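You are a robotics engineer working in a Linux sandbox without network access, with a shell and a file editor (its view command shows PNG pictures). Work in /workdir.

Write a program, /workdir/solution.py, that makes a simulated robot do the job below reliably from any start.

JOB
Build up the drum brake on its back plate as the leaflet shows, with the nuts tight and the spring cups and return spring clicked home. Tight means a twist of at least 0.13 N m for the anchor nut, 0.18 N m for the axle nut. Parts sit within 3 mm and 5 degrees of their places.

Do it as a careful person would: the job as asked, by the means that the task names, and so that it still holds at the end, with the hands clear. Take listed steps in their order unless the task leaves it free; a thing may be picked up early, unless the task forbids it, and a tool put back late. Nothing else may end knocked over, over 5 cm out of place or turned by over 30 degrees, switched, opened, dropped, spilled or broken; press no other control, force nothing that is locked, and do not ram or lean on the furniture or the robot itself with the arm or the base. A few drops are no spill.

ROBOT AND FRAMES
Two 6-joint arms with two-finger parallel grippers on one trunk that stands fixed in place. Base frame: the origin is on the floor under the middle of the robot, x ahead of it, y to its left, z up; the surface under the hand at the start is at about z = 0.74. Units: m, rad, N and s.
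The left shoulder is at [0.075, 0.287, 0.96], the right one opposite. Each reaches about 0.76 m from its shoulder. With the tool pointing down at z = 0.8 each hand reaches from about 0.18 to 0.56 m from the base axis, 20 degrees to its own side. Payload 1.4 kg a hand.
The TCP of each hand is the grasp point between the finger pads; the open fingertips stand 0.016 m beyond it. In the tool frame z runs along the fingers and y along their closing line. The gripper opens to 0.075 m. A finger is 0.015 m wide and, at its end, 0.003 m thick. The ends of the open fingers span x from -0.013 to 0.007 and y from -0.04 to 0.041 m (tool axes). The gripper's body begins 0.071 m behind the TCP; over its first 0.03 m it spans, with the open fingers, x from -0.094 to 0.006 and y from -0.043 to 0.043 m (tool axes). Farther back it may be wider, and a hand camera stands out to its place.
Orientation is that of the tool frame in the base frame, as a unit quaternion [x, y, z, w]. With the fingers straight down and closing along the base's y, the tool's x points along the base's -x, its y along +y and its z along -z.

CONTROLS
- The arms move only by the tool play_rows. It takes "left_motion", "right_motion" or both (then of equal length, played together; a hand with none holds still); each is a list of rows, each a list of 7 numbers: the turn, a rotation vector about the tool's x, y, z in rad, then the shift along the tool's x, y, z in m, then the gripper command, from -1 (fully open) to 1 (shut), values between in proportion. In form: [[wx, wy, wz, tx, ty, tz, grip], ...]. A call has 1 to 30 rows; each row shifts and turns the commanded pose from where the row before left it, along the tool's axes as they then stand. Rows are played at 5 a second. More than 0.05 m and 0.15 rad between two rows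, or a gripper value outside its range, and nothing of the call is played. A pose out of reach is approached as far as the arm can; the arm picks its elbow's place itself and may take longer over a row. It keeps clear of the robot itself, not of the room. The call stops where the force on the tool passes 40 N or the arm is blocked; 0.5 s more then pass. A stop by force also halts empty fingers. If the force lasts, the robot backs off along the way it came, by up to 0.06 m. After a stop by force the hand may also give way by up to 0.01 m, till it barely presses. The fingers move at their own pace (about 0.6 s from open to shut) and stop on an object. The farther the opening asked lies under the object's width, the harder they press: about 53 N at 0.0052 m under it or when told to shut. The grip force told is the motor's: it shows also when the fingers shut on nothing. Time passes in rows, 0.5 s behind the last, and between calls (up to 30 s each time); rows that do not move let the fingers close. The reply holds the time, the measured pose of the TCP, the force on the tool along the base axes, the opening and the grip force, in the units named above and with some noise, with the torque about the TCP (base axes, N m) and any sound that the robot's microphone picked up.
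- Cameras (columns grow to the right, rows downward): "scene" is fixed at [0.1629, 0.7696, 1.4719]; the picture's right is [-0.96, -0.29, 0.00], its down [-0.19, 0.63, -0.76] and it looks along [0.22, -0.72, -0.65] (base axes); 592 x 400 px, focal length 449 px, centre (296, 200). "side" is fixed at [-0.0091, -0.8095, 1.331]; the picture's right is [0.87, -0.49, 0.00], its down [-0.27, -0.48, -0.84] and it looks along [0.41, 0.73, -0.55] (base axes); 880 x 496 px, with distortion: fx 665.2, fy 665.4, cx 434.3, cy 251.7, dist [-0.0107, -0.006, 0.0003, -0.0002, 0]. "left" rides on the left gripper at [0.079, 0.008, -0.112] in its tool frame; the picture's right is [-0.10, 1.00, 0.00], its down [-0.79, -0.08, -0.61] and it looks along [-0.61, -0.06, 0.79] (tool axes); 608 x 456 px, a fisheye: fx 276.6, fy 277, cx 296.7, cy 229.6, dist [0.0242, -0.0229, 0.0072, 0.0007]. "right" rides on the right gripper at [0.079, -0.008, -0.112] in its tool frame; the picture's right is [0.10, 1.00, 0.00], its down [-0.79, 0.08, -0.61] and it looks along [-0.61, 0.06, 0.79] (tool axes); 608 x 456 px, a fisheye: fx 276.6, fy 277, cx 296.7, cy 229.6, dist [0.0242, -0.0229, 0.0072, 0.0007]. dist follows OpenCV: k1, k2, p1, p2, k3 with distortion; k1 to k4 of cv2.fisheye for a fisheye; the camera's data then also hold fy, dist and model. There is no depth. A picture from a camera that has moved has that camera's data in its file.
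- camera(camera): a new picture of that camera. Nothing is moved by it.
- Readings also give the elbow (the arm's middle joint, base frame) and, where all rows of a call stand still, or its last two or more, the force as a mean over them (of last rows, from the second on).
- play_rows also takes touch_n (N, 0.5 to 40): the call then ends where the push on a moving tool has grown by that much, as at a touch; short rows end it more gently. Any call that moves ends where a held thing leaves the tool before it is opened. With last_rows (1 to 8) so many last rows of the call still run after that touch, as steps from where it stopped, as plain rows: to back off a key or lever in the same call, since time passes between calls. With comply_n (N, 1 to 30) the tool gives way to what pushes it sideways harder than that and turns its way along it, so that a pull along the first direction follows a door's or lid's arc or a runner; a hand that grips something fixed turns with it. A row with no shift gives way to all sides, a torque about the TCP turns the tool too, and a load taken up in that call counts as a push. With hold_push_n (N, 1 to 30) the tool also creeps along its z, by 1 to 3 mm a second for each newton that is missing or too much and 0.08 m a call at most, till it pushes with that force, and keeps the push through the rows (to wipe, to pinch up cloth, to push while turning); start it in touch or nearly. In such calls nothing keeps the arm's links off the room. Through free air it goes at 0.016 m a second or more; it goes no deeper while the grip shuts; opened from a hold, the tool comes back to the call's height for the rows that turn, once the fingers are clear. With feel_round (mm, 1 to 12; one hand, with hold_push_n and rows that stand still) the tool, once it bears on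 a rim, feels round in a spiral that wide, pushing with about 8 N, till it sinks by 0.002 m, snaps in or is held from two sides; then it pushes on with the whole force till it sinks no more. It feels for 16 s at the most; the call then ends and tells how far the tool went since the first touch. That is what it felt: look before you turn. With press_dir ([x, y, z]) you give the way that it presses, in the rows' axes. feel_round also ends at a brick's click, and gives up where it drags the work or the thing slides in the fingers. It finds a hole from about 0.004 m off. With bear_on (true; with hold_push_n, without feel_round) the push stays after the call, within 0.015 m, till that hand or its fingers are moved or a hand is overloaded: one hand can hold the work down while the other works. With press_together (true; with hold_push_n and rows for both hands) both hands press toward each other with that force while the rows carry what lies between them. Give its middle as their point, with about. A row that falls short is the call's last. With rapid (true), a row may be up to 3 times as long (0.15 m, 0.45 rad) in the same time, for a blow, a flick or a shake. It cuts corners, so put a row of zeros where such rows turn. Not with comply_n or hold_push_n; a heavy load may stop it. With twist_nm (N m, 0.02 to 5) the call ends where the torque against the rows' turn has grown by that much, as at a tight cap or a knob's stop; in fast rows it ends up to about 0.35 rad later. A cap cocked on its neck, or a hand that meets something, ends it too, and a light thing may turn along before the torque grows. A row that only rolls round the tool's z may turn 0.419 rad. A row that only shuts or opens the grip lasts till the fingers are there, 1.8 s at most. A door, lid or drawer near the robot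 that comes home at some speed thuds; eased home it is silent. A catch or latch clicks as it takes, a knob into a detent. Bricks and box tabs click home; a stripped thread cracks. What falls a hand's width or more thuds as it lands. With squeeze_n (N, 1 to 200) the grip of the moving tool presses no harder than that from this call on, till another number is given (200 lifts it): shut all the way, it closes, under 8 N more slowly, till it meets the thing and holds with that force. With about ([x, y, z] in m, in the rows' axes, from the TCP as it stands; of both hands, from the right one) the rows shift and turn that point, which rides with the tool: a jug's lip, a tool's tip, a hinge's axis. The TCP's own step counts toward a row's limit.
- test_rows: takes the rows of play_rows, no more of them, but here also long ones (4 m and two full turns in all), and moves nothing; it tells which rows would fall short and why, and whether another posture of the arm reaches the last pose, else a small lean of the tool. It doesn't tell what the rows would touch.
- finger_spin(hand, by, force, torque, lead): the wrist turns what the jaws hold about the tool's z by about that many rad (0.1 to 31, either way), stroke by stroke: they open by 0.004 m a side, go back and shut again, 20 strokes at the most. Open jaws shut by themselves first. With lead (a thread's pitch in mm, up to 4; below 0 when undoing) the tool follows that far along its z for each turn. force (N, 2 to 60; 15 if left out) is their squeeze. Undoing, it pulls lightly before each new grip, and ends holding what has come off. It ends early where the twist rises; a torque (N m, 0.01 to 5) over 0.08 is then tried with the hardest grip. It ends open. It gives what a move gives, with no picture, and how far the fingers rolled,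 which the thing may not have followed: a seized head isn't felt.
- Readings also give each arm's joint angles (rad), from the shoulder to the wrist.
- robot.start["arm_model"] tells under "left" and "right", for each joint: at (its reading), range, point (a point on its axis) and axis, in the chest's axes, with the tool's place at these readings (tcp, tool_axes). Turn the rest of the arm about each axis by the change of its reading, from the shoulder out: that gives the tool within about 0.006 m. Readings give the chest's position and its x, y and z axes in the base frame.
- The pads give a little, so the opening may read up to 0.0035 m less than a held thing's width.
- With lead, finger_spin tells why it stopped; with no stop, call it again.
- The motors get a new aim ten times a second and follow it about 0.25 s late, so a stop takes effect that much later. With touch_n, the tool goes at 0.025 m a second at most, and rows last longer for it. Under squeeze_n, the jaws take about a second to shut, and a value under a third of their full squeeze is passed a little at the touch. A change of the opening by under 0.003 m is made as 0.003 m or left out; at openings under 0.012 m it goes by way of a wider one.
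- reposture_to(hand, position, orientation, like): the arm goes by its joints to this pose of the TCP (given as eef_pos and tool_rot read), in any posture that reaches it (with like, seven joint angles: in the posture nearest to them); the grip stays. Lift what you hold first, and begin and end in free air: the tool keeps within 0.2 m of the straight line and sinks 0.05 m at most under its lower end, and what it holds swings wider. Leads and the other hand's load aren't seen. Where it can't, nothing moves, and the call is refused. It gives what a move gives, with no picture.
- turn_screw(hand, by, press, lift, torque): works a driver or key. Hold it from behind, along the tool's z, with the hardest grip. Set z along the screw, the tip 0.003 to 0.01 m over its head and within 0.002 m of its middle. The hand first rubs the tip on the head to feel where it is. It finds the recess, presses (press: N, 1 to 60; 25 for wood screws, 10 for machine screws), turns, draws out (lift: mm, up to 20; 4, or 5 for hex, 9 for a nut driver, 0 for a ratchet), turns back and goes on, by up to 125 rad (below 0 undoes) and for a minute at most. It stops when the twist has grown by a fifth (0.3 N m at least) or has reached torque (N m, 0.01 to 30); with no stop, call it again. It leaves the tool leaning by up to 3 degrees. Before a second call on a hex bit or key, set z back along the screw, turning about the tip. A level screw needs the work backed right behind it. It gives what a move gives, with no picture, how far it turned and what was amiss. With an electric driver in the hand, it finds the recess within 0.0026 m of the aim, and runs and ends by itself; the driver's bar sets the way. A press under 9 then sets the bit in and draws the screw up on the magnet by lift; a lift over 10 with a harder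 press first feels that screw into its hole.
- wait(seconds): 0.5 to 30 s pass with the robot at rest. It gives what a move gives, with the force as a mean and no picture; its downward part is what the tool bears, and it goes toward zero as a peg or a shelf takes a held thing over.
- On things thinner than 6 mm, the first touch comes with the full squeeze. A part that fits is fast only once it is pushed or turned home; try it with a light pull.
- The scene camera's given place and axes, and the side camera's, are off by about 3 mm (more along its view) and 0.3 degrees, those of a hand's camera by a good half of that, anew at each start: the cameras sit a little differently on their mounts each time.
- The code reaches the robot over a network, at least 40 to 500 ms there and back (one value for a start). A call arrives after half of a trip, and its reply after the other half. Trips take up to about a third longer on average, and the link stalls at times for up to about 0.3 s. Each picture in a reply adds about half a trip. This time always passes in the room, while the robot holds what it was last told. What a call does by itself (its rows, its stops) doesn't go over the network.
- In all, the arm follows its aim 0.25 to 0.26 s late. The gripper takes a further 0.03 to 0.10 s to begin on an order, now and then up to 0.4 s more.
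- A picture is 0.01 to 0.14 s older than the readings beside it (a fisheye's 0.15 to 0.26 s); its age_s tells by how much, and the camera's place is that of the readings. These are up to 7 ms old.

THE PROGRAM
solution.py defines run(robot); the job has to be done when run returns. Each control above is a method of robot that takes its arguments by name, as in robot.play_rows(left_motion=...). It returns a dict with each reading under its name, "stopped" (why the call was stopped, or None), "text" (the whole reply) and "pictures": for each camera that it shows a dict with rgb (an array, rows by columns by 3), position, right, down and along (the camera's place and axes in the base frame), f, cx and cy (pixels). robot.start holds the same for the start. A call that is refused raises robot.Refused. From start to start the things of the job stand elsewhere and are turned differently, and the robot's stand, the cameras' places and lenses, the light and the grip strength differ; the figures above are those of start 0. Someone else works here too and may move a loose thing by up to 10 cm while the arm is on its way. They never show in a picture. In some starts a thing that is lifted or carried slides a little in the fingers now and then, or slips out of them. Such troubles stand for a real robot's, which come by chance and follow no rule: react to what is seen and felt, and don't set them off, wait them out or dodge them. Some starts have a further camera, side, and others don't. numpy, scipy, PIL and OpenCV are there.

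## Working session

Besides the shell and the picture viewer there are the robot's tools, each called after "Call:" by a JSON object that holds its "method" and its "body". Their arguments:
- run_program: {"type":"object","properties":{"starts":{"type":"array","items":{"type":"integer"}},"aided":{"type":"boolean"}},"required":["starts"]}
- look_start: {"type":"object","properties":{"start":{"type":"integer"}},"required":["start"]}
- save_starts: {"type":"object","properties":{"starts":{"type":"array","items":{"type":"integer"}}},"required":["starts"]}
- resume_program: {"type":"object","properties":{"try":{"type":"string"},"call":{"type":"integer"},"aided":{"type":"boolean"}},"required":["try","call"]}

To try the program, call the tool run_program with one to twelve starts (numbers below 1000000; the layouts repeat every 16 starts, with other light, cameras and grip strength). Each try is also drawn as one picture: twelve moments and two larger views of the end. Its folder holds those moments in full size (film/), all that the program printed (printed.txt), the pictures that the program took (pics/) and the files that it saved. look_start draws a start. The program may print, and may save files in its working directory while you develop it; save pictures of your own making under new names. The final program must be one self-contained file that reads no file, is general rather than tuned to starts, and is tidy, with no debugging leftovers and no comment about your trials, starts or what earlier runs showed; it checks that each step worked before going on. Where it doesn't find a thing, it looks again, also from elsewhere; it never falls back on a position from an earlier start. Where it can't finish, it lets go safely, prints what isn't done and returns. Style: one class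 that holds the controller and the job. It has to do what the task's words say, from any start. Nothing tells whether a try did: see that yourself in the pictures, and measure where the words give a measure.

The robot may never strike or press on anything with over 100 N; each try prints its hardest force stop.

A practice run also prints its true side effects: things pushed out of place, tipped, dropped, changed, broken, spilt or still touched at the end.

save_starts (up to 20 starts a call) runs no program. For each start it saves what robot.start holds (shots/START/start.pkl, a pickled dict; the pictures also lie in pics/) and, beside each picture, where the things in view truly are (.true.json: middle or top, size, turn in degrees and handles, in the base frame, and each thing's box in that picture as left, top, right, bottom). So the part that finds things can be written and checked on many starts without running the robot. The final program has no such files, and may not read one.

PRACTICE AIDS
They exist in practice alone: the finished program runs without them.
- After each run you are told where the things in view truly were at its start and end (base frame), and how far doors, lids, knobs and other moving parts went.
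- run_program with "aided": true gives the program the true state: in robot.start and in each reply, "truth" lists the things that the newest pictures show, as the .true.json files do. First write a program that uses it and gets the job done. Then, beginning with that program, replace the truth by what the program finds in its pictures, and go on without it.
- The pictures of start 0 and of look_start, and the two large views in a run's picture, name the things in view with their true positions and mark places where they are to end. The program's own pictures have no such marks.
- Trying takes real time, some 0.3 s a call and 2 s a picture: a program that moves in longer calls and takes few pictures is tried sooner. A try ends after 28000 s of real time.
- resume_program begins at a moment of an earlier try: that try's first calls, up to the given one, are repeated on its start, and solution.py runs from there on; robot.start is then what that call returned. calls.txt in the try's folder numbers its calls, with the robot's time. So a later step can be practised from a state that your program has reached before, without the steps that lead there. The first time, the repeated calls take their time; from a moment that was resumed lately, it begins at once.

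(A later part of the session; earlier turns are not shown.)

```bash
cd /workdir; cat src/70_plan* src/65_stock*
```

```text
    # ------------------------------------------------------------------ planning grips

    def strain(self, hand, poses, opening, bodies, load=None):
        """How near each tool pose comes to the joints' limits and to other things; infinite where it can't be taken."""
        joints = self.solve(hand, poses)
        slack = (self.slack(joints) - 0.04) / 0.25
        strain, reached = np.full(len(poses), np.inf), slack > 0
        if reached.any():
            room, fingers = self.gaps(hand, joints[reached], opening, bodies, load, 0.014, alone=True)
            shares = np.array([slack[reached], room[:, fingers].min(1) / 0.005, (room[:, ~fingers].min(1) - 0.0015) / 0.01])
            lean = self.tilt(poses[reached])
            total = (np.maximum(1 - shares, 0) ** 2).sum(0) + 0.5 * (lean - 10 * DEG) ** 2 + 0.04 * joints[reached, 5] ** 2
            total += 2 * poses[reached, 2, 1] ** 2
            strain[reached] = np.where(shares.min(0) > 0, total, np.inf)
        return strain

    def pinch_poses(self, part, point, direction, width, along):
        """The tool poses that pinch a part at a point, closing nearly level, at every tilt."""
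        point, direction = self.carry(part.pose, np.multiply(point, MM)), part.pose[:3, :3] @ direction
        if along:
            closings = [direction] if abs(direction[2]) < 0.3 else []
        elif abs(direction[2]) > 0.99:
            closings = self.spin(2, np.arange(0, np.pi, 15 * DEG))[:, :, 0]
        else:
            level = np.cross(direction, UP) / np.linalg.norm(direction[:2])
            leans = np.arange(-36, 37, 12) * DEG if part.kind == "return spring" else [0]
            closings = [level * np.cos(lean) + np.cross(direction, level) * np.sin(lean) for lean in leans]
        turns = [np.zeros((0, 3, 3))]
        for closing in (*closings, *np.negative(closings)):
            down = (closing * closing[2] - UP) / np.linalg.norm(closing[:2])
            turns.append(np.c_[np.cross(closing, down), closing, down] @ self.spin(1, -TILTS))
        turns = np.concatenate(turns)
        poses = self.frames(point - turns @ PAD, turns)
        floor = self.floor_under(point[None], [self.plate, *self.boards])[0]
        poses[:, 2, 3] += np.clip(floor + 1.5 * MM - self.tip_height(poses), 0, 5 * MM)
        fingers = self.finger_balls((width + 3) * MM)
        centres = fingers[:, :3] @ np.swapaxes(turns, 1, 2) + poses[:, None, :3, 3]
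        return poses[(self.distance([part], centres, 0.015) - fingers[:, 3]).min(1, initial=1) > 0]

    def tip_height(self, poses):
        """How high the lowest point of the fingers is."""
        tips = self.finger_balls(0)[:20]
        return (poses[:, 2, :3] @ tips[:, :3].T - tips[:, 3]).min(1) + poses[:, 2, 3]

    def can_rise(self, hand, poses, opening, bodies):
        """Whether the hand has the reach and the room to go straight up from each pose."""
        joints = self.solve(hand, self.frame(UP * 0.03) @ poses)
        free = self.slack(joints) > 0.02
        if free.any():
            free[free] = self.gaps(hand, joints[free], opening, bodies, limit=0.005, alone=True)[0].min(1) > MM
        return free

    def pinch_strains(self, hand, poses, width, bodies):
        """For each pose, the least strain with which the fingers close on a width, and the opening that goes with it."""
        spares, shut = np.array([18, 12, 7]) * MM, self.strain(hand, poses, width, bodies)
        free, strains = np.isfinite(shut), np.full((3, len(poses)), np.inf)
        free[free] = self.can_rise(hand, poses[free], width + spares[-1], bodies)
        for row, spare, toll in zip(strains, spares, (0, 0.25, 0.8)):
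            row[free] = np.maximum(shut[free], self.strain(hand, poses[free], width + spare, bodies)) + toll
        return strains.min(0), width + spares[strains.argmin(0)]

    def headroom(self, part, point, flat):
        """How high the fingertips may stay and still grip a part: under its top, or under the axis of one that could roll out."""
        if part.kind == "return spring" or abs(part.pose[2, 2]) < 0.7 and not flat:
            return self.carry(part.pose, np.multiply(point, MM))[2] - 3.5 * MM
        return self.carry(part.pose, part.shape.balls[:, :3])[:, 2].max() - 4 * MM

    def staleness(self, poses):
        """How much harder each tool pose counts for being like one that has been tried for this place already."""
        return sum(np.exp(-(((poses - pose) * [1, 1, 1, 15]) ** 2).sum((-2, -1)) / 0.3) for pose in self.spent)

    def picks(self, part, nudges=NUDGES[:1], pinches=None):
        """The ways in which either hand can take a part, the easiest first."""
        picks, others = [], self.obstacles(part)
        for (point, direction, width, along), hand in product(pinches or PINCHES[part.kind], self.hands):
            plain, best = self.pinch_poses(part, point, direction, width, along), {}
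            room = np.maximum(self.headroom(part, point, along and direction[2]) - self.tip_height(plain), 0.1 * MM) / MM
            for ahead, up in nudges:
                tolls = (ahead / 6) ** 2 + 0.05 * up + 1.2 * (up / room) ** 2
                worth = [k for k in np.flatnonzero(up <= room) if k not in best or best[k].strain > tolls[k] + 0.9]
                poses = plain[worth]
                poses[:, :3, 3] += (np.cross(poses[:, :3, 1], UP) * ahead + UP * up) * MM
                for k, pose, strain, opening in zip(worth, poses, *self.pinch_strains(hand, poses, width * MM, others)):
                    if strain + tolls[k] < (best[k].strain if k in best else np.inf):
                        best[k] = Record(hand=hand, pose=pose, grip=self.inverse(pose) @ part.pose, width=width * MM,
                                         opening=opening, strain=strain + tolls[k])
            picks += best.values()
        for pick in picks:
            pick.strain += self.staleness(pick.pose)
        return sorted(picks, key=lambda pick: pick.strain)

    def likenesses(self, kind):
        """The moves of a part onto itself."""
        traits = KINDS[kind]
        order = 24 if traits.order in (0, 6) else traits.order
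        moves = self.frames(np.zeros(3), self.spin(2, np.arange(order) * 2 * np.pi / order))
        flip = self.frame(2 * self.shapes[kind].centre[2] * UP, (np.pi, 0, 0))
        return np.concatenate([moves, moves @ flip]) if traits.reversible else moves

    def best_mount(self, hand, grip, width, place, bodies):
        """The easiest way to bring a held part to its place: strain, the part's pose, and the height at which to let go."""
        seats = place.pose @ self.likenesses(place.kind)
        poses = seats @ self.inverse(grip)
        usable = self.slack(self.solve(hand, self.frame(UP * (place.levels[0] + 0.012)) @ poses)) > 0.02
        best = np.inf, None, 0.0
        for drop in place.drops if usable.any() else ():
            toll = (drop - place.drops[0]) * 60
            if toll < best[0]:
                strains = self.strain(hand, self.frame(UP * drop) @ poses[usable], width + 4 * MM, bodies) + toll
                strains += self.staleness(poses[usable])
                best = min(best, (strains.min(), seats[usable][strains.argmin()], drop), key=lambda entry: entry[0])
        return best

    def direct_pick(self, part, picks, place, least):
        """The pick from which a part goes straight to its place with the least strain, if there is one under that."""
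        best, tried, bodies = None, {}, self.obstacles(part)
        for pick in picks:
            if pick.strain < least:
                alike = pick.grip[:3, 2] if KINDS[part.kind].order in (0, 6) else pick.grip[:3, :3].ravel()
                key = (pick.hand.name, pick.width, *np.round(alike, 2), *np.round(pick.grip[:3, 3], 3))
                if key not in tried:
                    tried[key] = self.best_mount(pick.hand, pick.grip, pick.width, place, bodies)[0]
                if pick.strain + tried[key] < least:
                    best, least = pick, pick.strain + tried[key]
        self.least = least  #dev
        return best

    def berths(self, part, turn, bodies):
        """The poses, of a part so turned and then at any yaw, in which it has room and level ground to itself."""
        x, y = np.meshgrid(np.arange(-0.15, 0.141, 0.02), np.arange(-0.38, 0.381, 0.02))
        spots = self.carry(self.plate.pose, np.c_[x.ravel(), y.ravel(), np.zeros(x.size)])
        spots[:, 2] = self.floor_under(spots, [self.plate, *self.boards])
        spots = spots[(spots[:, 0] > 0.285) & (spots[:, 2] < self.plate.pose[2, 3] - 0.02)]
        spots = spots[self.distance(bodies, spots + UP * 11 * MM) > 9 * MM]
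        laid = self.laid(part.kind, turn, np.zeros(2), 0)
        outline = self.carry(laid.pose, laid.shape.balls[::len(laid.shape.balls) // 40, :3]) * [1, 1, 0]
        if "shoe" not in part.kind:
            outline = np.vstack([outline, np.c_[self.arc(22)[::9] * MM, np.zeros(13)]])
        moves = self.frames(spots[:, None], self.spin(2, np.arange(0, 360, 15) * DEG)).reshape(-1, 4, 4)
        points = outline @ np.swapaxes(moves[:, :3, :3], 1, 2) + moves[:, None, :3, 3]
        level = np.abs(self.floor_under(points, [self.plate, *self.boards]) - points[..., 2]).max(1) < 2 * MM
        roomy = self.distance(bodies, points[level] + UP * 11 * MM, 0.01).min(1, initial=1) > 9 * MM
        return moves[level][roomy] @ laid.pose

    def resting(self, kind, turn):
        """The tilt into which a part drops from a turn on level ground, and the angle that it drops through."""
        traits = KINDS[kind]
        tilt = np.arccos(np.clip(abs(turn[2, 2]) if traits.reversible else turn[2, 2], -1, 1)) / DEG
        rest = min(traits.rests, key=lambda rest: abs(rest - tilt))
        askew = np.arcsin(min(abs(turn[2, 1]), 1)) / DEG if traits.order in (1, 2) else 0
        return rest, max(abs(rest - tilt) * (3 if kind == "camshaft" and rest == 0 else 1), askew)

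    def set_downs(self, part, picks, place):
        """Ways to pick a part and put it down nearer upright, or handier for mounting; the most promising first."""
        bodies, options, order = self.obstacles(part), {}, KINDS[part.kind].order
        for pick in picks:
            for tilt in TILTS if abs(pick.pose[2, 1]) < 0.1 else ():
                rest, fall = self.resting(part.kind, self.tool_turn(0, tilt) @ pick.grip[:3, :3])
                cost = pick.strain + (fall / 12) ** 2 + max(abs(tilt - 5 * DEG) / DEG - 35, 0) / 8
                if fall < 24:
                    options.setdefault((rest, pick.hand.name), []).append((cost, pick, tilt))
        nearest = self.nearer_hand(place)
        for (rest, _), entries in sorted(options.items(), key=lambda item: item[0][0] + min(entry[0] for entry in item[1])):
            for _, pick, tilt in sorted(entries, key=lambda entry: entry[0])[:3]:
                seats = self.berths(part, self.tool_turn(0, tilt) @ pick.grip[:3, :3], bodies)
                poses = seats @ self.inverse(pick.grip)
                strains = self.strain(pick.hand, self.frame(UP * 2 * MM) @ poses, pick.width + 10 * MM, bodies)
                free = np.flatnonzero(np.isfinite(strains))
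                strains[free[~self.can_rise(pick.hand, poses[free], pick.width + 10 * MM, bodies)]] = np.inf
                strains += np.abs(np.linalg.norm(poses[:, :2, 3] - nearest.shoulder[:2], axis=1) - 0.36) * 6
                if order in (1, 2) and rest == 0:
                    strains -= 0.5 * np.cos(order * (self.heading(seats) - self.heading(place.pose)))
                for _ in range(3):
                    if np.isfinite(strains).any():
                        index = strains.argmin()
                        yield pick, seats[index], self.settled(self.body(part.kind, seats[index]), rest)
                        strains[np.abs((poses - poses[index]) * [1, 1, 1, 6]).max((1, 2)) < 0.4] = np.inf

    def settled(self, part, rest):
        """A part after it has dropped into a rest tilt."""
        axis = part.pose[:3, 2] * (np.sign(part.pose[2, 2] + 1e-9) if KINDS[part.kind].reversible else 1)
        hinge = np.cross(UP, axis) / (np.linalg.norm(axis[:2]) + 1e-9)
        turn = self.frame(turn=hinge * (rest * DEG - np.arccos(np.clip(axis[2], -1, 1))))[:3, :3] @ part.pose[:3, :3]
        return self.laid(part.kind, turn, self.middle(part), self.lowest(part))

    def hangings(self, part, picks):
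        """Ways to lay the return spring across its two blocks, where it rolls upright by itself."""
        hung = self.body(part.kind, self.boards[0].pose @ self.frame(np.add(SPRING_BLOCKS, (0, 0, RING_WIRE - RING_RISE)) * MM))
        rolls = np.arange(-120, 121, 10) * DEG
        rises = (RING_RISE * (1 - np.cos(rolls) + np.abs(np.sin(rolls)))) * MM
        seats = hung.pose @ self.frames(np.c_[-RING_RISE * MM * np.sin(rolls), 0 * rolls, rises], self.spin(1, rolls))
        seats = np.concatenate([seats, seats @ self.frame(turn=(0, 0, np.pi))])
        options = []
        for pick in picks[:60]:
            strains = self.strain(pick.hand, seats @ self.inverse(pick.grip), pick.width + 10 * MM, self.obstacles(part))
            strains += pick.strain + np.tile(rolls, 2) ** 2
            options.append((strains.min(), pick, seats[strains.argmin()]))
        for strain, pick, seat in sorted(options, key=lambda option: option[0])[:1]:
            if np.isfinite(strain):
                yield pick, seat, hung

    def plan(self, part, picks, place, detours, bearable):
        """The first pick on a way to mount a part, and where to put it down in between (None: nowhere)."""
        pick = self.direct_pick(part, picks, place, bearable)
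        if pick or not detours:
            return pick, None
        moves = self.set_downs(part, picks, place)
        if part.kind == "return spring":
            moves = chain(self.hangings(part, picks), (move for move in moves if move[2].pose[2, 2] < 0.9))
        loose = self.loose
        for pick, seat, result in islice(moves, 12 // detours):
            self.loose = [body for body in loose if body is not part]
            onward = self.plan(result, self.picks(result), place, detours - 1, bearable - 0.6)[0]
            self.loose = loose
            if onward:
                return pick, seat
        return None, None

    def best_plan(self, part, place):
        """A plan for a part that is easy on the arm, or else any that there is."""
        picks = self.picks(part, NUDGES)
        plans = (self.plan(part, picks, place, *terms) for terms in ((1, 2.6), (1, np.inf), (2, np.inf)))
        return next((plan for plan in plans if plan[0]), (None, None))

    # ------------------------------------------------------------------ keeping stock

    def lacking(self):
        """The kinds of which not all are mounted yet."""
        return [kind for kind, traits in KINDS.items() if sum(part.kind == kind for part in self.mounted) < traits.count]

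    def take_stock(self, views, kinds, near=None):
        """Adds to the loose parts what the views show besides them: large parts of the kinds, and any small ones."""
        kinds = [kind for kind in LARGE if kind in kinds and not any(part.kind == kind and part.seen for part in self.loose)]
        maps = self.edge_maps(views) if kinds else None
        fits = [fit for kind in kinds
                for fit in (self.find_return_spring(views) if kind == "return spring" else self.find_large(kind, views, maps))]
        for fit in sorted(fits, key=lambda fit: -fit.score):
            if fit.score > 0.2 and fit.kind in kinds and not any(self.overlap(fit, part) for part in self.loose):
                fit.odds = {fit.kind: fit.score}
                self.loose.append(fit)
                kinds.remove(fit.kind)
        self.add_small(views, self.blobs(views)[:32] if near is None else self.blobs(views, near, ROAMING)[:8])
        for part in self.loose:  #dev
            if not part.seen and (near is None or np.linalg.norm(self.middle(part) - near) < ROAMING): self.note("stock", part.kind, self.middle(part), np.arccos(min(1, part.pose[2, 2])) / DEG, {k: round(float(v), 2) for k, v in part.odds.items()})  #dev

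    def overlap(self, body, other):
        """Whether two fits claim the same room."""
        points = self.carry(body.pose, body.shape.balls[::3, :3])
        return np.mean(self.distance([other], points) < 3 * MM) > 0.35

    def add_small(self, views, blobs):
        """Adds what lies at each blob to the loose parts, with the odds of its being each kind."""
        for _, spot in blobs:
            rivals = self.find_small(views, spot, self.small_kinds()) if self.distance(self.loose, spot[None])[0] > 5 * MM else []
            for rival in rivals:
                rival.score -= np.clip(abs(self.lowest(rival) - self.lowest(self.grounded(rival))) / MM - 5, 0, 10) * 0.02
            if rivals:
                best = max(rivals, key=lambda rival: rival.score)
                best.odds = {rival.kind: rival.score for rival in sorted(rivals, key=lambda rival: rival.score)}
                if best.score > 0.08 and not any(self.overlap(best, part) for part in self.loose):
                    self.loose.append(best)
            if sum(view.fields is not None for view in views) > 8:
                self.forget_fields(views)

    def approach(self, hand, body, side):
        """Brings the hand's camera close to a body, from one side of the line from the shoulder; tells whether it could."""
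        point, size = self.middle(body), np.linalg.norm(body.shape.high - body.shape.low)
        turns, tilts, backs, depths = (grid.ravel() for grid in np.meshgrid(
            np.arange(-10, 61, 10) * DEG, np.arange(0, 46, 5) * DEG, (0.02, 0.04), np.array([0.04, 0.06, 0.09]) + 0.25 * size))
        axes = self.tool_turn(np.arctan2(*(point - hand.shoulder)[1::-1]) + side * turns, tilts)
        poses = self.frames(point - np.einsum("nij,nj->ni", axes, np.c_[backs, 0 * backs, depths]), axes)
        eyes, bodies = poses[:, :3] @ hand.mount[:, 3], self.obstacles()
        costs = sum(self.strain(hand, self.frame(-UP * sag) @ poses, hand.opening, [*bodies, body]) for sag in (0, 0.012))
        costs += np.linalg.norm(eyes - point, axis=1) * 12 + np.abs(turns - 40 * DEG)
        points = self.carry(body.pose, body.shape.balls[::9, :3]) + UP * 3 * MM
        usable = np.argsort(costs)[:min(np.isfinite(costs).sum(), 150)]
        for index in usable:
            costs[index] += 4 * self.hidden(self.obstacles(body), points, eyes[index]).mean()
        if len(usable):
            self.travel(hand, poses[min(usable, key=costs.__getitem__)], exact=False)
        return len(usable) > 0

    def inspect(self, part):
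        """Takes a close look at a listed part from two sides, and lists instead what is there."""
        hand = self.nearer_hand(part)
        self.park(self.other(hand))
        self.tag = "inspect " + part.kind  #dev
        self.open_to(hand, FULL_OPENING)
        return self.examine(part, [self.look(hand) for side in SIDES if self.approach(hand, part, side)])

    def examine(self, part, views):
        """Replaces a listed part by what close views show at its place, and looks round there if it has gone."""
        point = self.middle(part)
        self.loose = [other for other in self.loose if other is not part and (
            other.seen or other.kind in LARGE or np.linalg.norm(self.middle(other) - point) > 0.02)]
        if not views:
            return []
        rivals = self.large_rivals(part, views) if part.kind in LARGE else []
        if part.kind == "camshaft" or not any(rival.score > 0.25 for rival in rivals):
            near = [(np.linalg.norm(spot - point) * 10 - odd, spot) for odd, spot in self.blobs(views, point, 0.035)]
            rivals += self.small_rivals(views, min(near, key=lambda entry: entry[0], default=(0, point))[1])
        rivals.sort(key=lambda rival: -rival.score)
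        found = [rival for rival in rivals[:1] if rival.score > 0.22]
        for other in found:
            other.seen, other.odds = True, {other.kind: 1.0}
            other.rivals = " ".join("%s/%.0f:%.2f" % (r.kind, np.arccos(np.clip(r.pose[2, 2], -1, 1)) / DEG, r.score) for r in rivals[1:4])  #dev
            self.note("inspected", other.kind, self.middle(other), np.arccos(min(1, other.pose[2, 2])) / DEG, other.score, other.rivals)  #dev
        self.loose += found
        if part.odds.get(part.kind, 0) > 0.3 and not any(other.kind in part.odds for other in found):
            self.take_stock(views, [part.kind], point)
        self.forget_fields(views)
        return found

    def grounded(self, body):
        """The body, set down on what is under it; flat parts may lie on the boards' stands."""
        points, flat = self.middle(body)[None], body.kind in ("link", "washer")
        if flat or "shoe" in body.kind:
            points = self.carry(body.pose, body.shape.balls[::3, :3]) * 0.85 + points * 0.15
        floor = np.percentile(self.floor_under(points, [self.plate, *self.boards, *self.mounted], 0.01 * flat), 88)
        return self.body(body.kind, self.frame(UP * (floor - self.lowest(body))) @ body.pose)

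    def fit_apart(self, body, views, tilt, rise=1.3 * MM, leeway=3.5 * MM):
        """A body fitted to each view by itself, at the mean of the fits; it scores less where they disagree."""
        fits, others = [], self.obstacles()
        for view in views:
            fits.append(self.home_in(fits[-1] if fits else body, view, leeway + 4 * MM, rise, tilt, others))
        middles, weights = np.array([self.middle(fit) for fit in fits]), [max(fit.score, 0.05) ** 2 for fit in fits]
        turn = Rotation.from_matrix([fit.pose[:3, :3] for fit in fits]).mean(weights).as_matrix()
        mean = self.body(body.kind, self.frame(np.average(middles, 0, weights) - turn @ body.shape.centre, turn))
        mean.score = np.mean([fit.score for fit in fits]) - 20 * max(np.linalg.norm(np.ptp(middles, axis=0)) - leeway, 0)
        mean.fits = fits  #dev
        return mean

    def large_rivals(self, part, views):
        """Close fits of a large part and of what it may have been mistaken for, lying level or as it was seen."""
        if part.kind == "return spring":
            return self.find_return_spring(views)
        trials, rivals = [part], []
        if "shoe" in part.kind:
            trials.append(self.body("left shoe" if part.kind == "right shoe" else "right shoe", part.pose @ self.frame(turn=(0, 0, np.pi))))
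        for trial in trials:
            level = self.grounded(self.settled(trial, self.resting(trial.kind, trial.pose[:3, :3])[0]))
            rivals += [self.fit_apart(level, views, 0), self.fit_apart(trial, views, 0.05, 3 * MM)]
            rivals[-1].score -= 0.05
        return rivals

    def small_rivals(self, views, spot, tried=()):
        """Close fits of the small parts of the colours seen at a spot, at rest or else leaning on something."""
        colours = {self.colour_near(view, spot) for view in views}.difference(tried)
        kinds = [kind for kind in self.small_kinds() if KINDS[kind].colour in colours]
        rivals = []
        for by_stain, tilts, enough in ((True, None, 1), (False, None, 0.3), (True, (25, 55, 125, 155), 0.48)):
            if not any(rival.score > enough for rival in rivals):
                for order in (views, views[::-1])[:len(views)]:
                    for guess in self.guesses(order[0], spot, kinds, by_stain, tilts):
                        rivals.append(self.fit_apart(guess, order, 0.25, 3 * MM) if tilts else self.fit_apart(guess, order, 0))
                        rivals[-1].score -= 0.06 * bool(tilts)
        if rivals and not tried:
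            rivals += self.small_rivals(views, self.middle(max(rivals, key=lambda rival: rival.score)), colours)
        return rivals

    def small_kinds(self):
        return [kind for kind in self.lacking() if kind not in LARGE or kind == "camshaft"]

    def promise(self, part, place):
        """How likely a listed part is to be one for a place, and how handy; any unsure small part of its colour may be."""
        alike = not part.seen and KINDS[part.kind].colour == KINDS[place.kind].colour and {part.kind, place.kind} <= {*self.small_kinds()}
        odds = part.odds.get(place.kind, part.score - 0.4 if alike and part.score > 0.25 else -np.inf)
        return (odds + 0.2 * (part.kind == place.kind) + 0.1 * abs(part.pose[2, 2]) * (1 + (odds > 0.25))
                - 0.3 * np.linalg.norm(self.middle(part) - place.pose[:3, 3]))

    def fetch(self, place, shunned):
        """Finds a loose part for a place and makes sure of it from close by; looks over the table again if need be."""
        for patience, side in ((6, 1), (5, -1), (8, 0)):
            for _ in range(patience):
                likely = [part for part in self.loose if self.promise(part, place) > -1 and not any(part is other for other in shunned)]
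                if not likely:
                    break
                part = max(likely, key=lambda part: self.promise(part, place))
                for found in [part] if part.seen else self.inspect(part):
                    if found.kind == place.kind:
                        return found
            if side:
                views = self.resurvey(side)
                self.loose = [part for part in self.loose if part.seen and (side > 0 and part.score > 0.35 or any(part is other for other in shunned))]
                self.take_stock(views, self.lacking())
        return None

    def resurvey(self, side):
        """New pictures of the table, from lower down and from one side."""
        self.tag = "resurvey"  #dev
        views = []
        for hand in self.hands:
            self.park(self.other(hand))
            self.open_to(hand, 0.0)
            for x, out in PATCHES:
                patch = self.body("patch", self.plate.pose @ self.frame((x, -hand.side * out, 0)))
                views += [self.look(hand)] if self.approach(hand, patch, side) else []
        self.anchor(views)
        return views
```

```bash
cd /workdir; cat src/30_arm* ; cat tools/sec.sh
```

```text
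    # ------------------------------------------------------------------ the arms

    @staticmethod
    def spin(axis, angles):
        """Rotation matrices about one coordinate axis."""
        i, j = (axis + 1) % 3, (axis + 2) % 3
        turn = np.zeros(np.shape(angles) + (3, 3))
        turn[..., axis, axis] = 1
        turn[..., i, i] = turn[..., j, j] = np.cos(angles)
        turn[..., j, i] = np.sin(angles)
        turn[..., i, j] = -np.sin(angles)
        return turn

    @staticmethod
    def frames(positions, turns):
        poses = np.zeros(np.broadcast_shapes(np.shape(positions)[:-1], turns.shape[:-2]) + (4, 4))
        poses[..., :3, :3], poses[..., :3, 3], poses[..., 3, 3] = turns, positions, 1
        return poses

    def tool_turn(self, heading, tilt):
        """The tool's axes with the fingers leaning from straight down toward a heading, and closing level."""
        return self.spin(2, heading) @ self.spin(1, -np.asarray(tilt)) @ DOWN

    @staticmethod
    def heading(pose):
        return np.arctan2(-pose[..., 0, 1], pose[..., 1, 1])

    @staticmethod
    def tilt(pose):
        return np.arctan2(-pose[..., 2, 0], -pose[..., 2, 2])

    def linkage(self, hand, joints):
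        """The tool's pose, the elbow and the two wrist points for joint angles."""
        q = np.moveaxis(joints, -1, 0)
        yaw = hand.base[:3, :3] @ self.spin(2, hand.side * q[0])
        forearm = yaw @ self.spin(1, q[1] + q[2] - np.pi / 2)
        wrist = yaw @ self.spin(1, q[1] + q[2] + q[3] - np.pi)
        elbow = hand.base[:3, 3] + yaw @ [0.02, 0, 0] + yaw @ self.spin(1, q[1]) @ [0, 0, 0.264]
        pitch_point = elbow + forearm @ [0.245, 0, 0.06]
        roll_point = pitch_point + wrist @ [0, 0, -0.074]
        turn = wrist @ self.spin(0, hand.side * (np.pi / 2 - q[4])) @ self.spin(2, -hand.side * q[5]) @ DOWN
        return self.frames(roll_point + turn @ WRIST_TO_TCP, turn), elbow, pitch_point, roll_point

    def forward(self, hand, joints):
        return self.linkage(hand, joints)[0]

    def solve(self, hand, poses):
        """Joint angles for tool poses; a pose out of reach gives a stretched arm, which is past a limit."""
        poses = self.inverse(hand.base) @ poses
        wrist = poses[..., :3, 3] - poses[..., :3, :3] @ WRIST_TO_TCP
        yaw = np.arctan2(wrist[..., 1], wrist[..., 0])
        rest = self.spin(2, -yaw) @ poses[..., :3, :3] @ DOWN
        pitch = np.arctan2(rest[..., 0, 2], rest[..., 2, 2])
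        lean = -np.arcsin(np.clip(rest[..., 1, 2], -1, 1))
        roll = np.arctan2(rest[..., 1, 0], rest[..., 1, 1])
        out = np.hypot(wrist[..., 0], wrist[..., 1]) - 0.02 + 0.074 * np.sin(pitch)
        up = wrist[..., 2] + 0.074 * np.cos(pitch)
        upper, fore = 0.264, np.hypot(0.245, 0.06)
        bend = np.arccos(np.clip((out ** 2 + up ** 2 - upper ** 2 - fore ** 2) / (2 * upper * fore), -1, 1))
        lift = np.arctan2(out, up) - np.arctan2(fore * np.sin(bend), upper + fore * np.cos(bend))
        elbow = bend + np.arctan2(0.06, 0.245)
        return np.stack([hand.side * yaw, lift, elbow, pitch - lift - elbow + np.pi, np.pi / 2 - hand.side * lean,
                         -hand.side * roll], -1)

    def strain_for(self, hand, joints, point, force, torque=0.0):
        """How far the joints' commands must lead for a point of the tool to push with a force and twist about the upright."""
        here, moved = self.forward(hand, joints), self.forward(hand, joints + np.eye(6) * 1e-5)
        shifts, turns = (moved - here)[:, :3] @ np.r_[point, 1], moved[:, 1, :3] @ here[0, :3] - here[1, :3] @ here[0, :3]
        return (shifts @ force + turns * torque) / 1e-5 / STIFFNESS

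    @staticmethod
    def slack(joints):
        """How far, in rad, joint angles stay inside their limits."""
        return np.minimum(joints - JOINT_LOW, JOINT_HIGH - joints).min(-1)

    @staticmethod
    def joint_error(model, joints, lag=0.0):
        """True minus read joint angles: offset, a share that grows with the angle, and backlash."""
        return model[:6] + model[6:12] * (joints - JOINT_MIDDLE) + model[12:18] * lag

    def set_model(self, hand, model):
        """Takes over an arm's errors: those of its joints, and a shift and tilt about the posture where it was trued."""
        hand.model, hand.base = model, self.frame(hand.shoulder)
        home, bent = self.forward(hand, JOINT_HOME + [np.zeros(6), model[:6]])[:, :3, 3]
        hand.base = self.frame(home + model[18:21], (*model[21:], 0)) @ self.frame(hand.shoulder - bent)

    def true_joints(self, hand):
        return hand.joints + self.joint_error(hand.model, hand.joints, hand.lag) + hand.local

    def tool_pose(self, hand):
        return self.forward(hand, self.true_joints(hand))

    def aim_for(self, hand, joints):
        """The readings at which the arm truly has these joint angles."""
        return joints - self.joint_error(hand.model, joints - hand.model[:6]) - hand.local

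    def make_hand(self, name):
        mount = self.frame(CAMERA_MOUNT[name][:3], CAMERA_MOUNT[name][3:])
        side = -8 * SIDE[name]
        balls = [(x, y, -77, 14) for x in np.linspace(-81, -8, 5) for y in (-30, -10, 10, 30)]
        balls += [(1, y, z, 4.5) for y in np.linspace(-39, 39, 9) for z in (-68, -86)]
        balls += [(x, y, -68, 4.5) for x in np.linspace(-90, -9, 9) for y in (-39, 39)]
        balls += [(-44, 0, z, 32) for z in (-105, -128, -150, -175)] + [(x, side, -124, 4.5) for x in np.linspace(-10, 70, 11)]
        balls += [(87, side, -122, 14)] + [(87 + x, side + y, z - 122, 6) for x, z in ((11, -2), (2, 11)) for y in (-8, 8)]
        return Record(name=name, side=SIDE[name], shoulder=SHOULDER[name], base=self.frame(SHOULDER[name]),
                      balls=np.array(balls) * MM, given_mount=mount, mount=mount, model=np.zeros(len(ARM_MEAN)),
                      local=np.zeros(6), joints=None, command=None, lag=np.zeros(6),
                      opening=FULL_OPENING, width=FULL_OPENING, held=None, grip=None, grasp=None, hold=0.0)

    def take_reply(self, reply, lost=()):
        """Keeps the readings of a reply; the hands in lost no longer know their commanded pose."""
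        self.reply = reply
        self.listen(reply)
        for hand in self.hands:
            position, turn = reply[hand.name + "_eef_pos"], Rotation.from_quat(reply[hand.name + "_tool_rot"]).as_matrix()
            hand.joints = self.solve(hand, hand.base @ self.frame(position - hand.shoulder, turn))
            hand.width = reply[hand.name + "_grip_width"]
            if hand.command is None or any(hand is other for other in lost):
                hand.command = hand.joints
            hand.lag = np.clip((hand.command - hand.joints) / PLAY, -1, 1)

    def listen(self, reply):
        """Notes whether a clip was last heard to snap home or to pop off."""
        for sound in re.findall(r"snap|click|pop", " ".join(re.findall(r"heard:.*", reply["text"]))):
            self.snapped = sound != "pop"
            self.note("HEARD", sound)  #dev

    def play(self, *tracks, **options):
        """Plays (hand, commanded joint angles per row) tracks together; tells whether they ran to their end."""
        tracks = [(hand, self.within_row_limits(hand, path)) for hand, path in tracks]
        count = max(len(path) for _, path in tracks)
        for first in range(0, count, 30):
            motions = {}
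            for hand, path in tracks:
                path = np.array([hand.command] + [path[min(i, len(path) - 1)] for i in range(first, min(first + 30, count))])
                poses = self.forward(hand, path)
                steps = [self.twist(self.inverse(a) @ b) for a, b in zip(poses, poses[1:])]
                grip = 1 - 2 * hand.opening / FULL_OPENING
                motions[hand.name + "_motion"] = [np.r_[step[3:], step[:3], grip].round(7).tolist() for step in steps]
                hand.command = path[-1]
            reply = self.robot.play_rows(**motions, **options)
            self.take_reply(reply, [hand for hand, _ in tracks if reply["stopped"]])
            if "out of reach" in reply["text"]: self.note("REACH", re.findall(r"out of reach.*", reply["text"])[0][40:150])  #dev
            if reply["stopped"]:
                self.note("stopped", reply["stopped"])  #dev
                self.stops += 1
                return False
        return True

    def spaced(self, hand, corners, pace=1.0):
        """Rows along straight joint moves through the corners, at a share of the top pace."""
        dense = np.vstack([corners[:1]] + [np.linspace(a, b, 21)[1:] for a, b in zip(corners, corners[1:])])
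        poses = self.forward(hand, dense)
        shifts = np.linalg.norm(np.diff(poses[:, :3, 3], axis=0), axis=1) / 0.042
        turns = np.linalg.norm(np.diff(poses[:, :3, :3], axis=0), axis=(1, 2)) / np.sqrt(2) / 0.125
        bends = np.abs(np.diff(dense, axis=0)).max(1) / 0.16
        way = np.r_[0, np.cumsum(np.maximum.reduce([shifts, turns, bends]) / pace + 1e-9)]
        marks = np.linspace(0, way[-1], int(np.ceil(way[-1])) + 1)[1:]
        return np.stack([np.interp(marks, way, column) for column in dense.T], 1)

    @staticmethod
    def shaken(rows, first, last):
        """The rows with a dither on top, whose size (in dead bands) goes from first to last, and a plain row to end."""
        beats = np.arange(len(rows)) // 2
        size = np.linspace(first, last, beats[-1] + 1)[beats] * (-1.0) ** beats
        return np.vstack([rows + size[:, None] * DITHER, rows[-1:]])

    def settle(self, hand, pose, tolerance=2.5 * MM, lead=None):
        """Goes to a pose in free air and shakes the friction out of the joints, again if it rests too far off."""
        goal = self.aim_for(hand, self.solve(hand, pose))
        lead = self.spaced(hand, [hand.command, goal], 0.5) if lead is None else lead
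        for size in (1.45, 1.35, 1.35, 1.6):
            if not self.play((hand, np.vstack([lead, self.shaken(np.tile(goal, (14, 1)), size, 0.65)]))):
                return
            hand.command = goal + 0.6 * (hand.joints - goal)
            hand.lag, lead = (hand.command - hand.joints) / PLAY, goal[None]
            miss = self.carry(self.tool_pose(hand), PAD) - self.carry(pose, PAD)
            self.note("settle", hand.name, (hand.joints - goal) / DEG, miss / MM)  #dev
            if np.linalg.norm(miss * [1, 1, 0.7]) < tolerance:
                return

    def set_opening(self, hand, opening, **options):
        hand.opening = float(np.clip(opening, 0, FULL_OPENING))
        self.play((hand, [hand.command]), **options)

    def finger_balls(self, opening):
        """Balls (x, y, z, radius) in the tool frame that fill the fingers."""
        balls = []
        for z in (14.5, 11.5, 8, 4, -1, -7, -14, -23, -34, -46, -57):
            low, high, thick = (np.interp(-z, -FINGER[:, 0], FINGER[:, k]) for k in (1, 2, 3))
            for x in np.linspace(low + thick / 2, min(high, 6) - thick / 2, int((high - low) / (thick * 0.7 + 1)) + 1):
                balls += [(x, side * (opening / MM + thick) / 2, z, thick / 2) for side in (1, -1)]
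        return np.array(balls) * MM

    def look(self, hand):
        """A picture from a hand's camera, with the pose that the arm's model gives it and the gripper masked out."""
        reply = self.robot.camera(camera=hand.name)
        self.listen(reply)
        view = self.make_view(reply["pictures"][hand.name])
        view.hand, view.joints, view.lag, view.width = hand, hand.joints, hand.lag, hand.width
        view.pose = self.tool_pose(hand) @ hand.mount
        view.lit = view.free.copy()
        self.mask_gripper(view)
        self.keep(view)  #dev
        return view

    def mask_gripper(self, view):
        back = self.inverse(view.hand.mount)
        corners = np.array([[(x, y, z) for x in (low, high) for y in (-0.5, thick)] for z, low, high, thick in FINGER]) * MM
        pieces = [(corners[k:k + 2].reshape(-1, 3) + [0, view.width / 2, 0]) * [1, side, 1]
                  for k in range(len(FINGER) - 1) for side in (1, -1)]
        grid = np.meshgrid(np.linspace(-0.095, 0.012, 5), np.linspace(-0.05, 0.05, 7), (-0.06, -0.2))
        mask = np.zeros_like(view.lit)
        for piece in (*pieces, np.stack(grid, -1).reshape(-1, 3)):
            pixels = self.lens_project(view.lens, self.carry(back, piece))
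            cv2.fillPoly(mask, [cv2.convexHull(np.round(pixels).astype(np.int32))], 1)
        view.free, view.fields = view.lit & (1 - cv2.dilate(mask, np.ones((5, 5)))), None

sec () 
{ 
    sed -n "/===== $2 /,/RESULT $2 /p" runs/${R:-021}_start$1/log.txt | grep -v -E " (settle|sight|route|large|CHECKPOINT|board|calibrated) " | cut -d' ' -f1,4- | cut -c1-${W:-190}
}
```

```bash
cd /workdir; cat src/50_move*; cat tools/ed.py
```

```text
    # ------------------------------------------------------------------ moving clear of things

    def table_height(self):
        return self.plate.pose[2, 3] - PLATE_HEIGHT

    def obstacles(self, *but):
        stand = self.body("stand", self.plate.pose)
        return [body for body in (self.plate, stand, self.surroundings, *self.boards, *self.mounted, *self.loose)
                if not any(body is other for other in but)]

    def arm_balls(self, hand, joints, opening, load=None):
        """Balls that fill a hand, its forearm and what it holds: centres per posture, radii, and which are fingers."""
        fingers = self.finger_balls(opening)
        balls = np.vstack([fingers, hand.balls] + ([] if load is None else [load]))
        pose, elbow, pitch_point, roll_point = self.linkage(hand, joints)
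        centres = balls[:, :3] @ np.swapaxes(pose[..., :3, :3], -1, -2) + pose[..., None, :3, 3]
        outward = pitch_point - hand.shoulder
        across = np.cross(UP, outward) / np.linalg.norm(outward[..., :2], axis=-1, keepdims=True)
        motor = roll_point + np.cross(across, roll_point - pitch_point)
        links = np.stack([motor, pitch_point] + [elbow + (pitch_point - elbow) * share for share in (0, 0.25, 0.5, 0.75)], -2)
        radii = np.r_[balls[:, 3], 0.045, np.full(5, 0.055)]
        return np.concatenate([centres, links], -2), radii, np.arange(len(radii)) < len(fingers)

    def gaps(self, hand, joints, opening, bodies, load=None, limit=0.03, alone=False):
        """Per posture and ball, the room left to the table, the bodies, the trunk and the other arm."""
        centres, radii, fingers = self.arm_balls(hand, joints, opening, load)
        room = np.empty(centres.shape[:-1])
        for group, largest in ((radii <= 0.02, 0.02), (radii > 0.02, 0.055)):
            room[..., group] = self.distance(bodies, centres[..., group, :], limit + largest)
        room = np.minimum(room, centres[..., 2] - self.table_height())
        for front, side, top in TRUNK:
            room = np.minimum(room, np.linalg.norm(np.maximum(np.abs(centres) - [front, side, top], 0), axis=-1))
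        room = np.minimum(room, np.linalg.norm(centres - hand.shoulder + UP * 0.02, axis=-1) - 0.09)
        other = self.other(hand)
        theirs, their_radii, _ = self.arm_balls(other, self.true_joints(other), other.opening)
        large = their_radii > 0.006
        if not alone and np.linalg.norm(centres[..., -6:, None, :] - theirs[-6:], axis=-1).min() < 0.45:
            for centre, radius in zip(theirs[large], their_radii[large]):
                room = np.minimum(room, np.linalg.norm(centres - centre, axis=-1) - radius - 0.02)
        return np.minimum(room - radii, limit), fingers

    def other(self, hand):
        return self.hands[hand is self.hands[0]]

    def nearer_hand(self, body):
        return min(self.hands, key=lambda hand: np.linalg.norm(hand.shoulder - body.pose[:3, 3]))

    def load_balls(self, hand):
        """Small balls along the outlines of what the hand holds, in the tool frame."""
        if hand.held is None:
            return None
        balls = hand.held.shape.balls
        balls = balls[::max(1, len(balls) // 90)]
        return np.c_[self.carry(hand.grip, balls[:, :3]), balls[:, 3]]

    def raised(self, hand, pose, rise):
        """Joint angles along a way up from a pose that draws back toward the shoulder where reach runs out."""
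        back = (hand.shoulder - pose[:3, 3]) * [1, 1, 0]
        steps = np.arange(0, 0.2, 0.004)[:, None] * back / np.linalg.norm(back)
        way = []
        for height in np.linspace(0, rise, int(rise / 0.02) + 2):
            joints = self.solve(hand, self.frames(pose[:3, 3] + UP * height + steps, pose[:3, :3]))
            way.append(joints[np.argmax(np.minimum(self.slack(joints), 0.1)) if height else 0])
        return np.array(way)

    def passage(self, hand, start, pose):
        """A way between two poses, up, across and down, as low as leaves room: the room that it lacks, and its legs with their paces."""
        bodies, load, best = self.obstacles(), self.load_balls(hand), None
        for level in (0, *np.arange(0.84, 1.05, 0.03)):
            up, down = (self.raised(hand, end, max(level - end[2, 3], 0)) for end in (start, pose))
            across = np.linspace(up[-1], down[-1], 25)
            room = self.gaps(hand, np.vstack([up, across, down[::-1]]), hand.opening, bodies, load)[0].min(1)
            ends = np.r_[room[:len(up)] - min(room[0] - 0.003, 0.012), room[-len(down):] - min(room[-1] - 0.003, 0.012)]
            travelled = np.linalg.norm(np.diff(self.forward(hand, across)[:, :3], axis=0) * [0.1, 0.1, 0.1, 1], axis=(1, 2)).sum()
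            lack = -min(room[len(up):-len(down)].min() - min(0.025, 0.004 + 0.3 * travelled), ends.min())
            if best is None or lack < best[0] - 0.001:
                best = lack, [(up, 0.45), (across[[0, -1]], 1.0), (down[::-1], 0.45)]
            if lack <= 0:
                break
        return best

    def route(self, hand, pose):
        """Rows of true joint angles to a pose, by a detour where the direct passage is too tight."""
        start = self.tool_pose(hand)
        lack, legs = self.passage(hand, start, pose)
        for stance in DETOURS:
            if lack > 5 * MM:
                via = self.stance(hand, *stance)
                first, second = self.passage(hand, start, via), self.passage(hand, via, pose)
                if max(first[0], second[0]) < lack - 3 * MM:
                    lack, legs = max(first[0], second[0]), first[1] + second[1]
        self.note("route", hand.name, -lack / MM, len(legs))  #dev
        rows = [self.spaced(hand, corners, pace) for corners, pace in legs if np.abs(corners[0] - corners[-1]).max() > 1e-4]
        return np.vstack([*rows, legs[-1][0][-1:]])

    def led(self, hand, rows):
        """Commands for rows of true joint angles, each joint led by its dead band in the way that it moves."""
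        aims = self.aim_for(hand, rows)
        speed = np.diff(np.vstack([hand.joints, aims]), axis=0)
        lead, leads = np.clip((hand.command - hand.joints) / PLAY, -1, 1), []
        for step in speed:
            lead = np.clip(lead + step / (0.3 * DEG), -0.9, 0.9)
            leads.append(lead * PLAY)
        return aims + leads

    def within_row_limits(self, hand, rows):
        """The rows, with more put between those that lie too far apart."""
        rows = np.vstack([hand.command, rows])
        while True:
            poses = self.forward(hand, rows)
            shifts = np.linalg.norm(np.diff(poses[:, :3, 3], axis=0), axis=1) / 0.048
            turns = np.linalg.norm(np.diff(poses[:, :3, :3], axis=0), axis=(1, 2)) / np.sqrt(2) / 0.143
            counts = np.maximum(shifts, turns).astype(int) + 1
            if counts.max() == 1:
                return rows[1:]
            rows = np.vstack([rows[:1]] + [np.linspace(a, b, count + 1)[1:] for a, b, count in zip(rows, rows[1:], counts)])

    def glide(self, *tracks):
        """Plays (hand, true joint angles per row) tracks through free air.

        What the hands then lag by beyond their dead bands is load or drift, and is taken into their commands."""
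        self.play(*[(hand, self.led(hand, np.vstack([rows] + [rows[-1:]] * 2))) for hand, rows in tracks])
        for hand, _ in tracks:
            hand.command = hand.joints + hand.lag * PLAY

    def travel(self, hand, pose, exact=True):
        """Goes to a pose by a free way; exactly, or within a few millimetres."""
        hand.local = np.zeros(6)
        rows = self.route(hand, pose)
        if exact:
            self.settle(hand, pose, lead=self.led(hand, rows))
        else:
            self.glide((hand, rows))

    def open_to(self, hand, opening):
        """Has the fingers take an opening with their next move, after rising as far as that needs."""
        for _ in range(3):
            room, fingers = self.gaps(hand, self.true_joints(hand)[None], opening, self.obstacles())
            if opening != hand.opening and room[0, fingers].min() < 5 * MM:
                self.rise(hand, 0.03)
        hand.opening = opening

    def stance(self, hand, x, out, z, heading, tilt):
        """A tool pose given for either hand alike: out and heading count toward the hand's own side."""
        return self.frame((x, -hand.side * out, z), self.tool_turn(-hand.side * heading * DEG, tilt * DEG))

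    def move_both(self, poses):
        """Moves both hands at once, high over the table."""
        tracks = []
        for hand, pose in zip(self.hands, poses):
            hand.local = np.zeros(6)
            rows = self.spaced(hand, np.array([self.true_joints(hand), self.solve(hand, pose)]))
            tracks.append((hand, np.vstack([rows, rows[-1:]])))
        self.glide(*tracks)

    def park(self, hand):
        pose = self.stance(hand, *PARKED)
        if np.linalg.norm(self.tool_pose(hand)[:3, 3] - pose[:3, 3]) > 0.04:
            self.travel(hand, pose, exact=False)

    def survey(self):
        """Pictures of the whole table from both hands, which keep apart by going round in opposite senses."""
        views = []
        for number, stances in enumerate(zip(SURVEY, SURVEY[::-1])):
            for hand in self.hands:
                hand.opening = FULL_OPENING if number < 3 else 0.0
            self.move_both([self.stance(hand, *stance) for hand, stance in zip(self.hands, stances)])
            views += [self.look(hand) for hand in self.hands]
        return views

    def get_bearings(self):
        """Finds the plate and calibrates the cameras and arms; gives the views of the table."""
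        self.move_both([self.stance(hand, *PARKED) for hand in self.hands])
        self.find_plate()
        views = self.survey()
        for hand in self.hands:
            self.calibrate_mount(hand, [view for view in views if view.hand is hand and view.width > FULL_OPENING - MM])
        for view in views:
            self.mask_gripper(view)
        self.calibrate(views)
        self.move_both([self.stance(hand, *PARKED) for hand in self.hands])
        for hand in self.hands:
            views += self.circle_plate(hand)
            self.park(hand)
        self.calibrate_arms(self.sightings, True)
        for view in views:
            self.repose(view)
        return views

    def circle_plate(self, hand):
        """Close views of the plate from several sides."""
        centre, views = self.plate.pose[:3, 3], []
        bearing = np.arctan2(*(centre - hand.shoulder)[1::-1])
        for turn, tilt in ((-50, 20), (0, 40), (0, 5), (50, 20)):
            heading = bearing + turn * DEG
            backs = np.arange(0.0, 0.2, 0.01)[:, None] * [np.cos(bearing), np.sin(bearing), 0]
            poses = self.frames(centre + UP * 0.135 - backs, self.tool_turn(heading, tilt * DEG))
            reachable = np.flatnonzero(self.slack(self.solve(hand, poses)) > 0.12)
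            if len(reachable):
                self.travel(hand, poses[reachable[0]])
                views.append(self.look(hand))
                sighting = self.sight_plate(views[-1], 10)
                views[-1].fields = None
                self.sightings += [sighting] if sighting else []
        return views

def sub(f,a,b):
    f='/workdir/'+f; s=open(f).read(); assert s.count(a)>=1,(f,a); open(f,'w').write(s.replace(a,b))
def method(f,name,text):
    # replace a whole method (with decorator) by text
    import re
    f='/workdir/'+f; s=open(f).read(); m=re.search(r'(    @staticmethod\n)?    def %s\(.*?\n(?=\n    (?:def |@|# ---)|\n*\Z)'%name,s,re.S); assert m,name
    t=text.strip('\n'); open(f,'w').write(s[:m.start()]+t+'\n'+s[m.end():] if t else s[:m.start()]+s[m.end()+1:])
```

```bash
cd /workdir; . tools/sec.sh; W=170 sec 90 5 | head -70
```

```text
276 ===== 5 camshaft
280 inspected roller [0.5157 -0.2691 0.761] 0 0.592 roller/0:0.59 roller/90:0.23 roller/90:0.21
284 inspected anchor nut [0.5812 -0.3662 0.7568] 0 0.806 anchor nut/0:0.80 cup/180:0.48 cup/180:0.47
289 inspected anchor nut [0.3716 -0.0196 0.7454] 0 0.644 anchor nut/0:0.64 cup/180:0.42 cup/180:0.42
294 inspected roller [0.6251 0.3439 0.7478] 1.21e-06 0.594 roller/0:0.58 anchor nut/0:0.19 roller/90:0.17
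299 inspected cup [0.3809 -0.0928 0.745] 0 0.607 cup/0:0.61 cup/180:0.46 cup/180:0.46
304 inspected cup [0.4429 0.3815 0.7454] 1.21e-06 0.582 cup/0:0.58 cup/180:0.48 cup/180:0.48
349 spring [-5.53 -1.48 -46.20 -46.13 -37.40 -10.47 -6.65 -7.58 -12.19 -43.09 -17.23 -46.23 -104.64 -77.78 -60.20]
349 stock link [0.458 0.1413 0.7637] 0.962 {'link': 0.76}
349 stock hub [0.4426 -0.4118 0.7801] 0.423 {'hub': 0.68}
349 stock return spring [0.3653 0.0977 0.7474] 25.7 {'return spring': 0.48}
349 stock steady spring [0.5662 0.1226 0.7595] 1.21e-06 {'steady spring': 0.6}
349 stock steady spring [0.5757 -0.2706 0.7599] 1.71e-06 {'steady spring': 0.63}
349 stock axle nut [0.6461 -0.319 0.758] 0 {'axle nut': 0.79}
349 stock washer [0.4413 -0.2863 0.7649] 1.21e-06 {'anchor nut': -0.1, 'cup': -0.13, 'roller': -0.06, 'camshaft': -0.06, 'washer': 0.7}
349 stock cup [0.6068 0.0341 0.8015] 90 {'camshaft': -0.19, 'anchor nut': 0.15, 'roller': -0.1, 'cup': 0.18}
349 stock anchor nut [0.4701 -0.0132 0.8023] 90 {'camshaft': -0.18, 'roller': -0.08, 'washer': -0.0, 'cup': 0.12, 'anchor nut': 0.12}
353 inspected washer [0.44 -0.2866 0.7637] 0 0.686 washer/0:0.69 anchor nut/90:-0.00 cup/90:-0.01
409 spring [-2.20 0.49 -1.53 -4.46 -4.64 -2.67 -3.09 -5.39 -9.05 -10.96 -12.42 -9.49 -25.43 -26.97 -10.46]
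409 stock link [0.4579 0.1408 0.763] 0.365 {'link': 0.83}
409 stock hub [0.4419 -0.4115 0.7805] 0.638 {'hub': 0.68}
409 stock return spring [0.3659 0.1058 0.7474] 26.9 {'return spring': 0.51}
409 stock steady spring [0.5662 0.1221 0.7595] 1.71e-06 {'steady spring': 0.63}
409 stock steady spring [0.5755 -0.2706 0.7595] 1.71e-06 {'steady spring': 0.64}
409 stock cup [0.3818 -0.0933 0.7462] 0 {'cup': 0.69, 'roller': 0.35, 'anchor nut': 0.34}
409 stock cup [0.4447 0.3816 0.7454] 0 {'roller': 0.35, 'cup': 0.64, 'anchor nut': 0.37}
409 stock roller [0.6271 0.3441 0.7476] 1.21e-06 {'anchor nut': 0.17, 'roller': 0.67, 'cup': 0.23}
409 stock axle nut [0.6456 -0.3212 0.7583] 1.21e-06 {'axle nut': 0.76}
409 stock roller [0.5176 -0.2689 0.7595] 2.09e-06 {'cup': 0.31, 'roller': 0.8, 'anchor nut': 0.3}
409 stock anchor nut [0.5812 -0.3666 0.7575] 0 {'anchor nut': 0.65, 'cup': 0.45, 'roller': 0.23}
409 stock washer [0.4412 -0.2867 0.763] 1.71e-06 {'camshaft': -0.07, 'roller': -0.1, 'anchor nut': -0.05, 'cup': 0.01, 'washer': 0.72}
409 stock anchor nut [0.3722 -0.0192 0.7452] 0 {'cup': 0.53, 'anchor nut': 0.69, 'roller': 0.29}
409 stock roller [0.5191 -0.1858 0.8013] 90 {'camshaft': -0.08, 'anchor nut': -0.07, 'cup': 0.05, 'roller': 0.09}
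409 stock cup [0.5897 -0.1818 0.8017] 90 {'camshaft': -0.26, 'roller': -0.13, 'anchor nut': 0.07, 'cup': 0.12}
409 stock roller [0.4736 -0.1451 0.8012] 90 {'cup': 0.07, 'roller': 0.22, 'washer': -0.06, 'anchor nut': 0.13}
409 stock cup [0.4714 -0.0099 0.8004] 90 {'camshaft': -0.23, 'roller': -0.03, 'anchor nut': -0.06, 'cup': 0.11}
413 inspected roller [0.5157 -0.2698 0.7599] 0 0.566 roller/0:0.53 cup/180:0.22 roller/90:0.22
417 inspected cup [0.3809 -0.0938 0.7448] 1.21e-06 0.601 cup/0:0.60 cup/180:0.45 cup/180:0.45
421 inspected anchor nut [0.3711 -0.0188 0.7453] 0 0.621 anchor nut/0:0.62 cup/180:0.40 cup/180:0.40
426 inspected roller [0.6246 0.3442 0.7475] 1.21e-06 0.597 roller/0:0.60 cup/0:0.21 roller/90:0.21
431 inspected anchor nut [0.5818 -0.3656 0.7572] 0 0.816 anchor nut/0:0.81 cup/180:0.49 cup/180:0.49
436 inspected cup [0.4426 0.3811 0.7451] 0 0.607 cup/0:0.61 cup/180:0.48 cup/180:0.48
441 inspected washer [0.4403 -0.2857 0.7631] 0 0.712 washer/0:0.71 cup/90:0.03 cup/90:-0.01
445 RESULT 5 camshaft False 421
```

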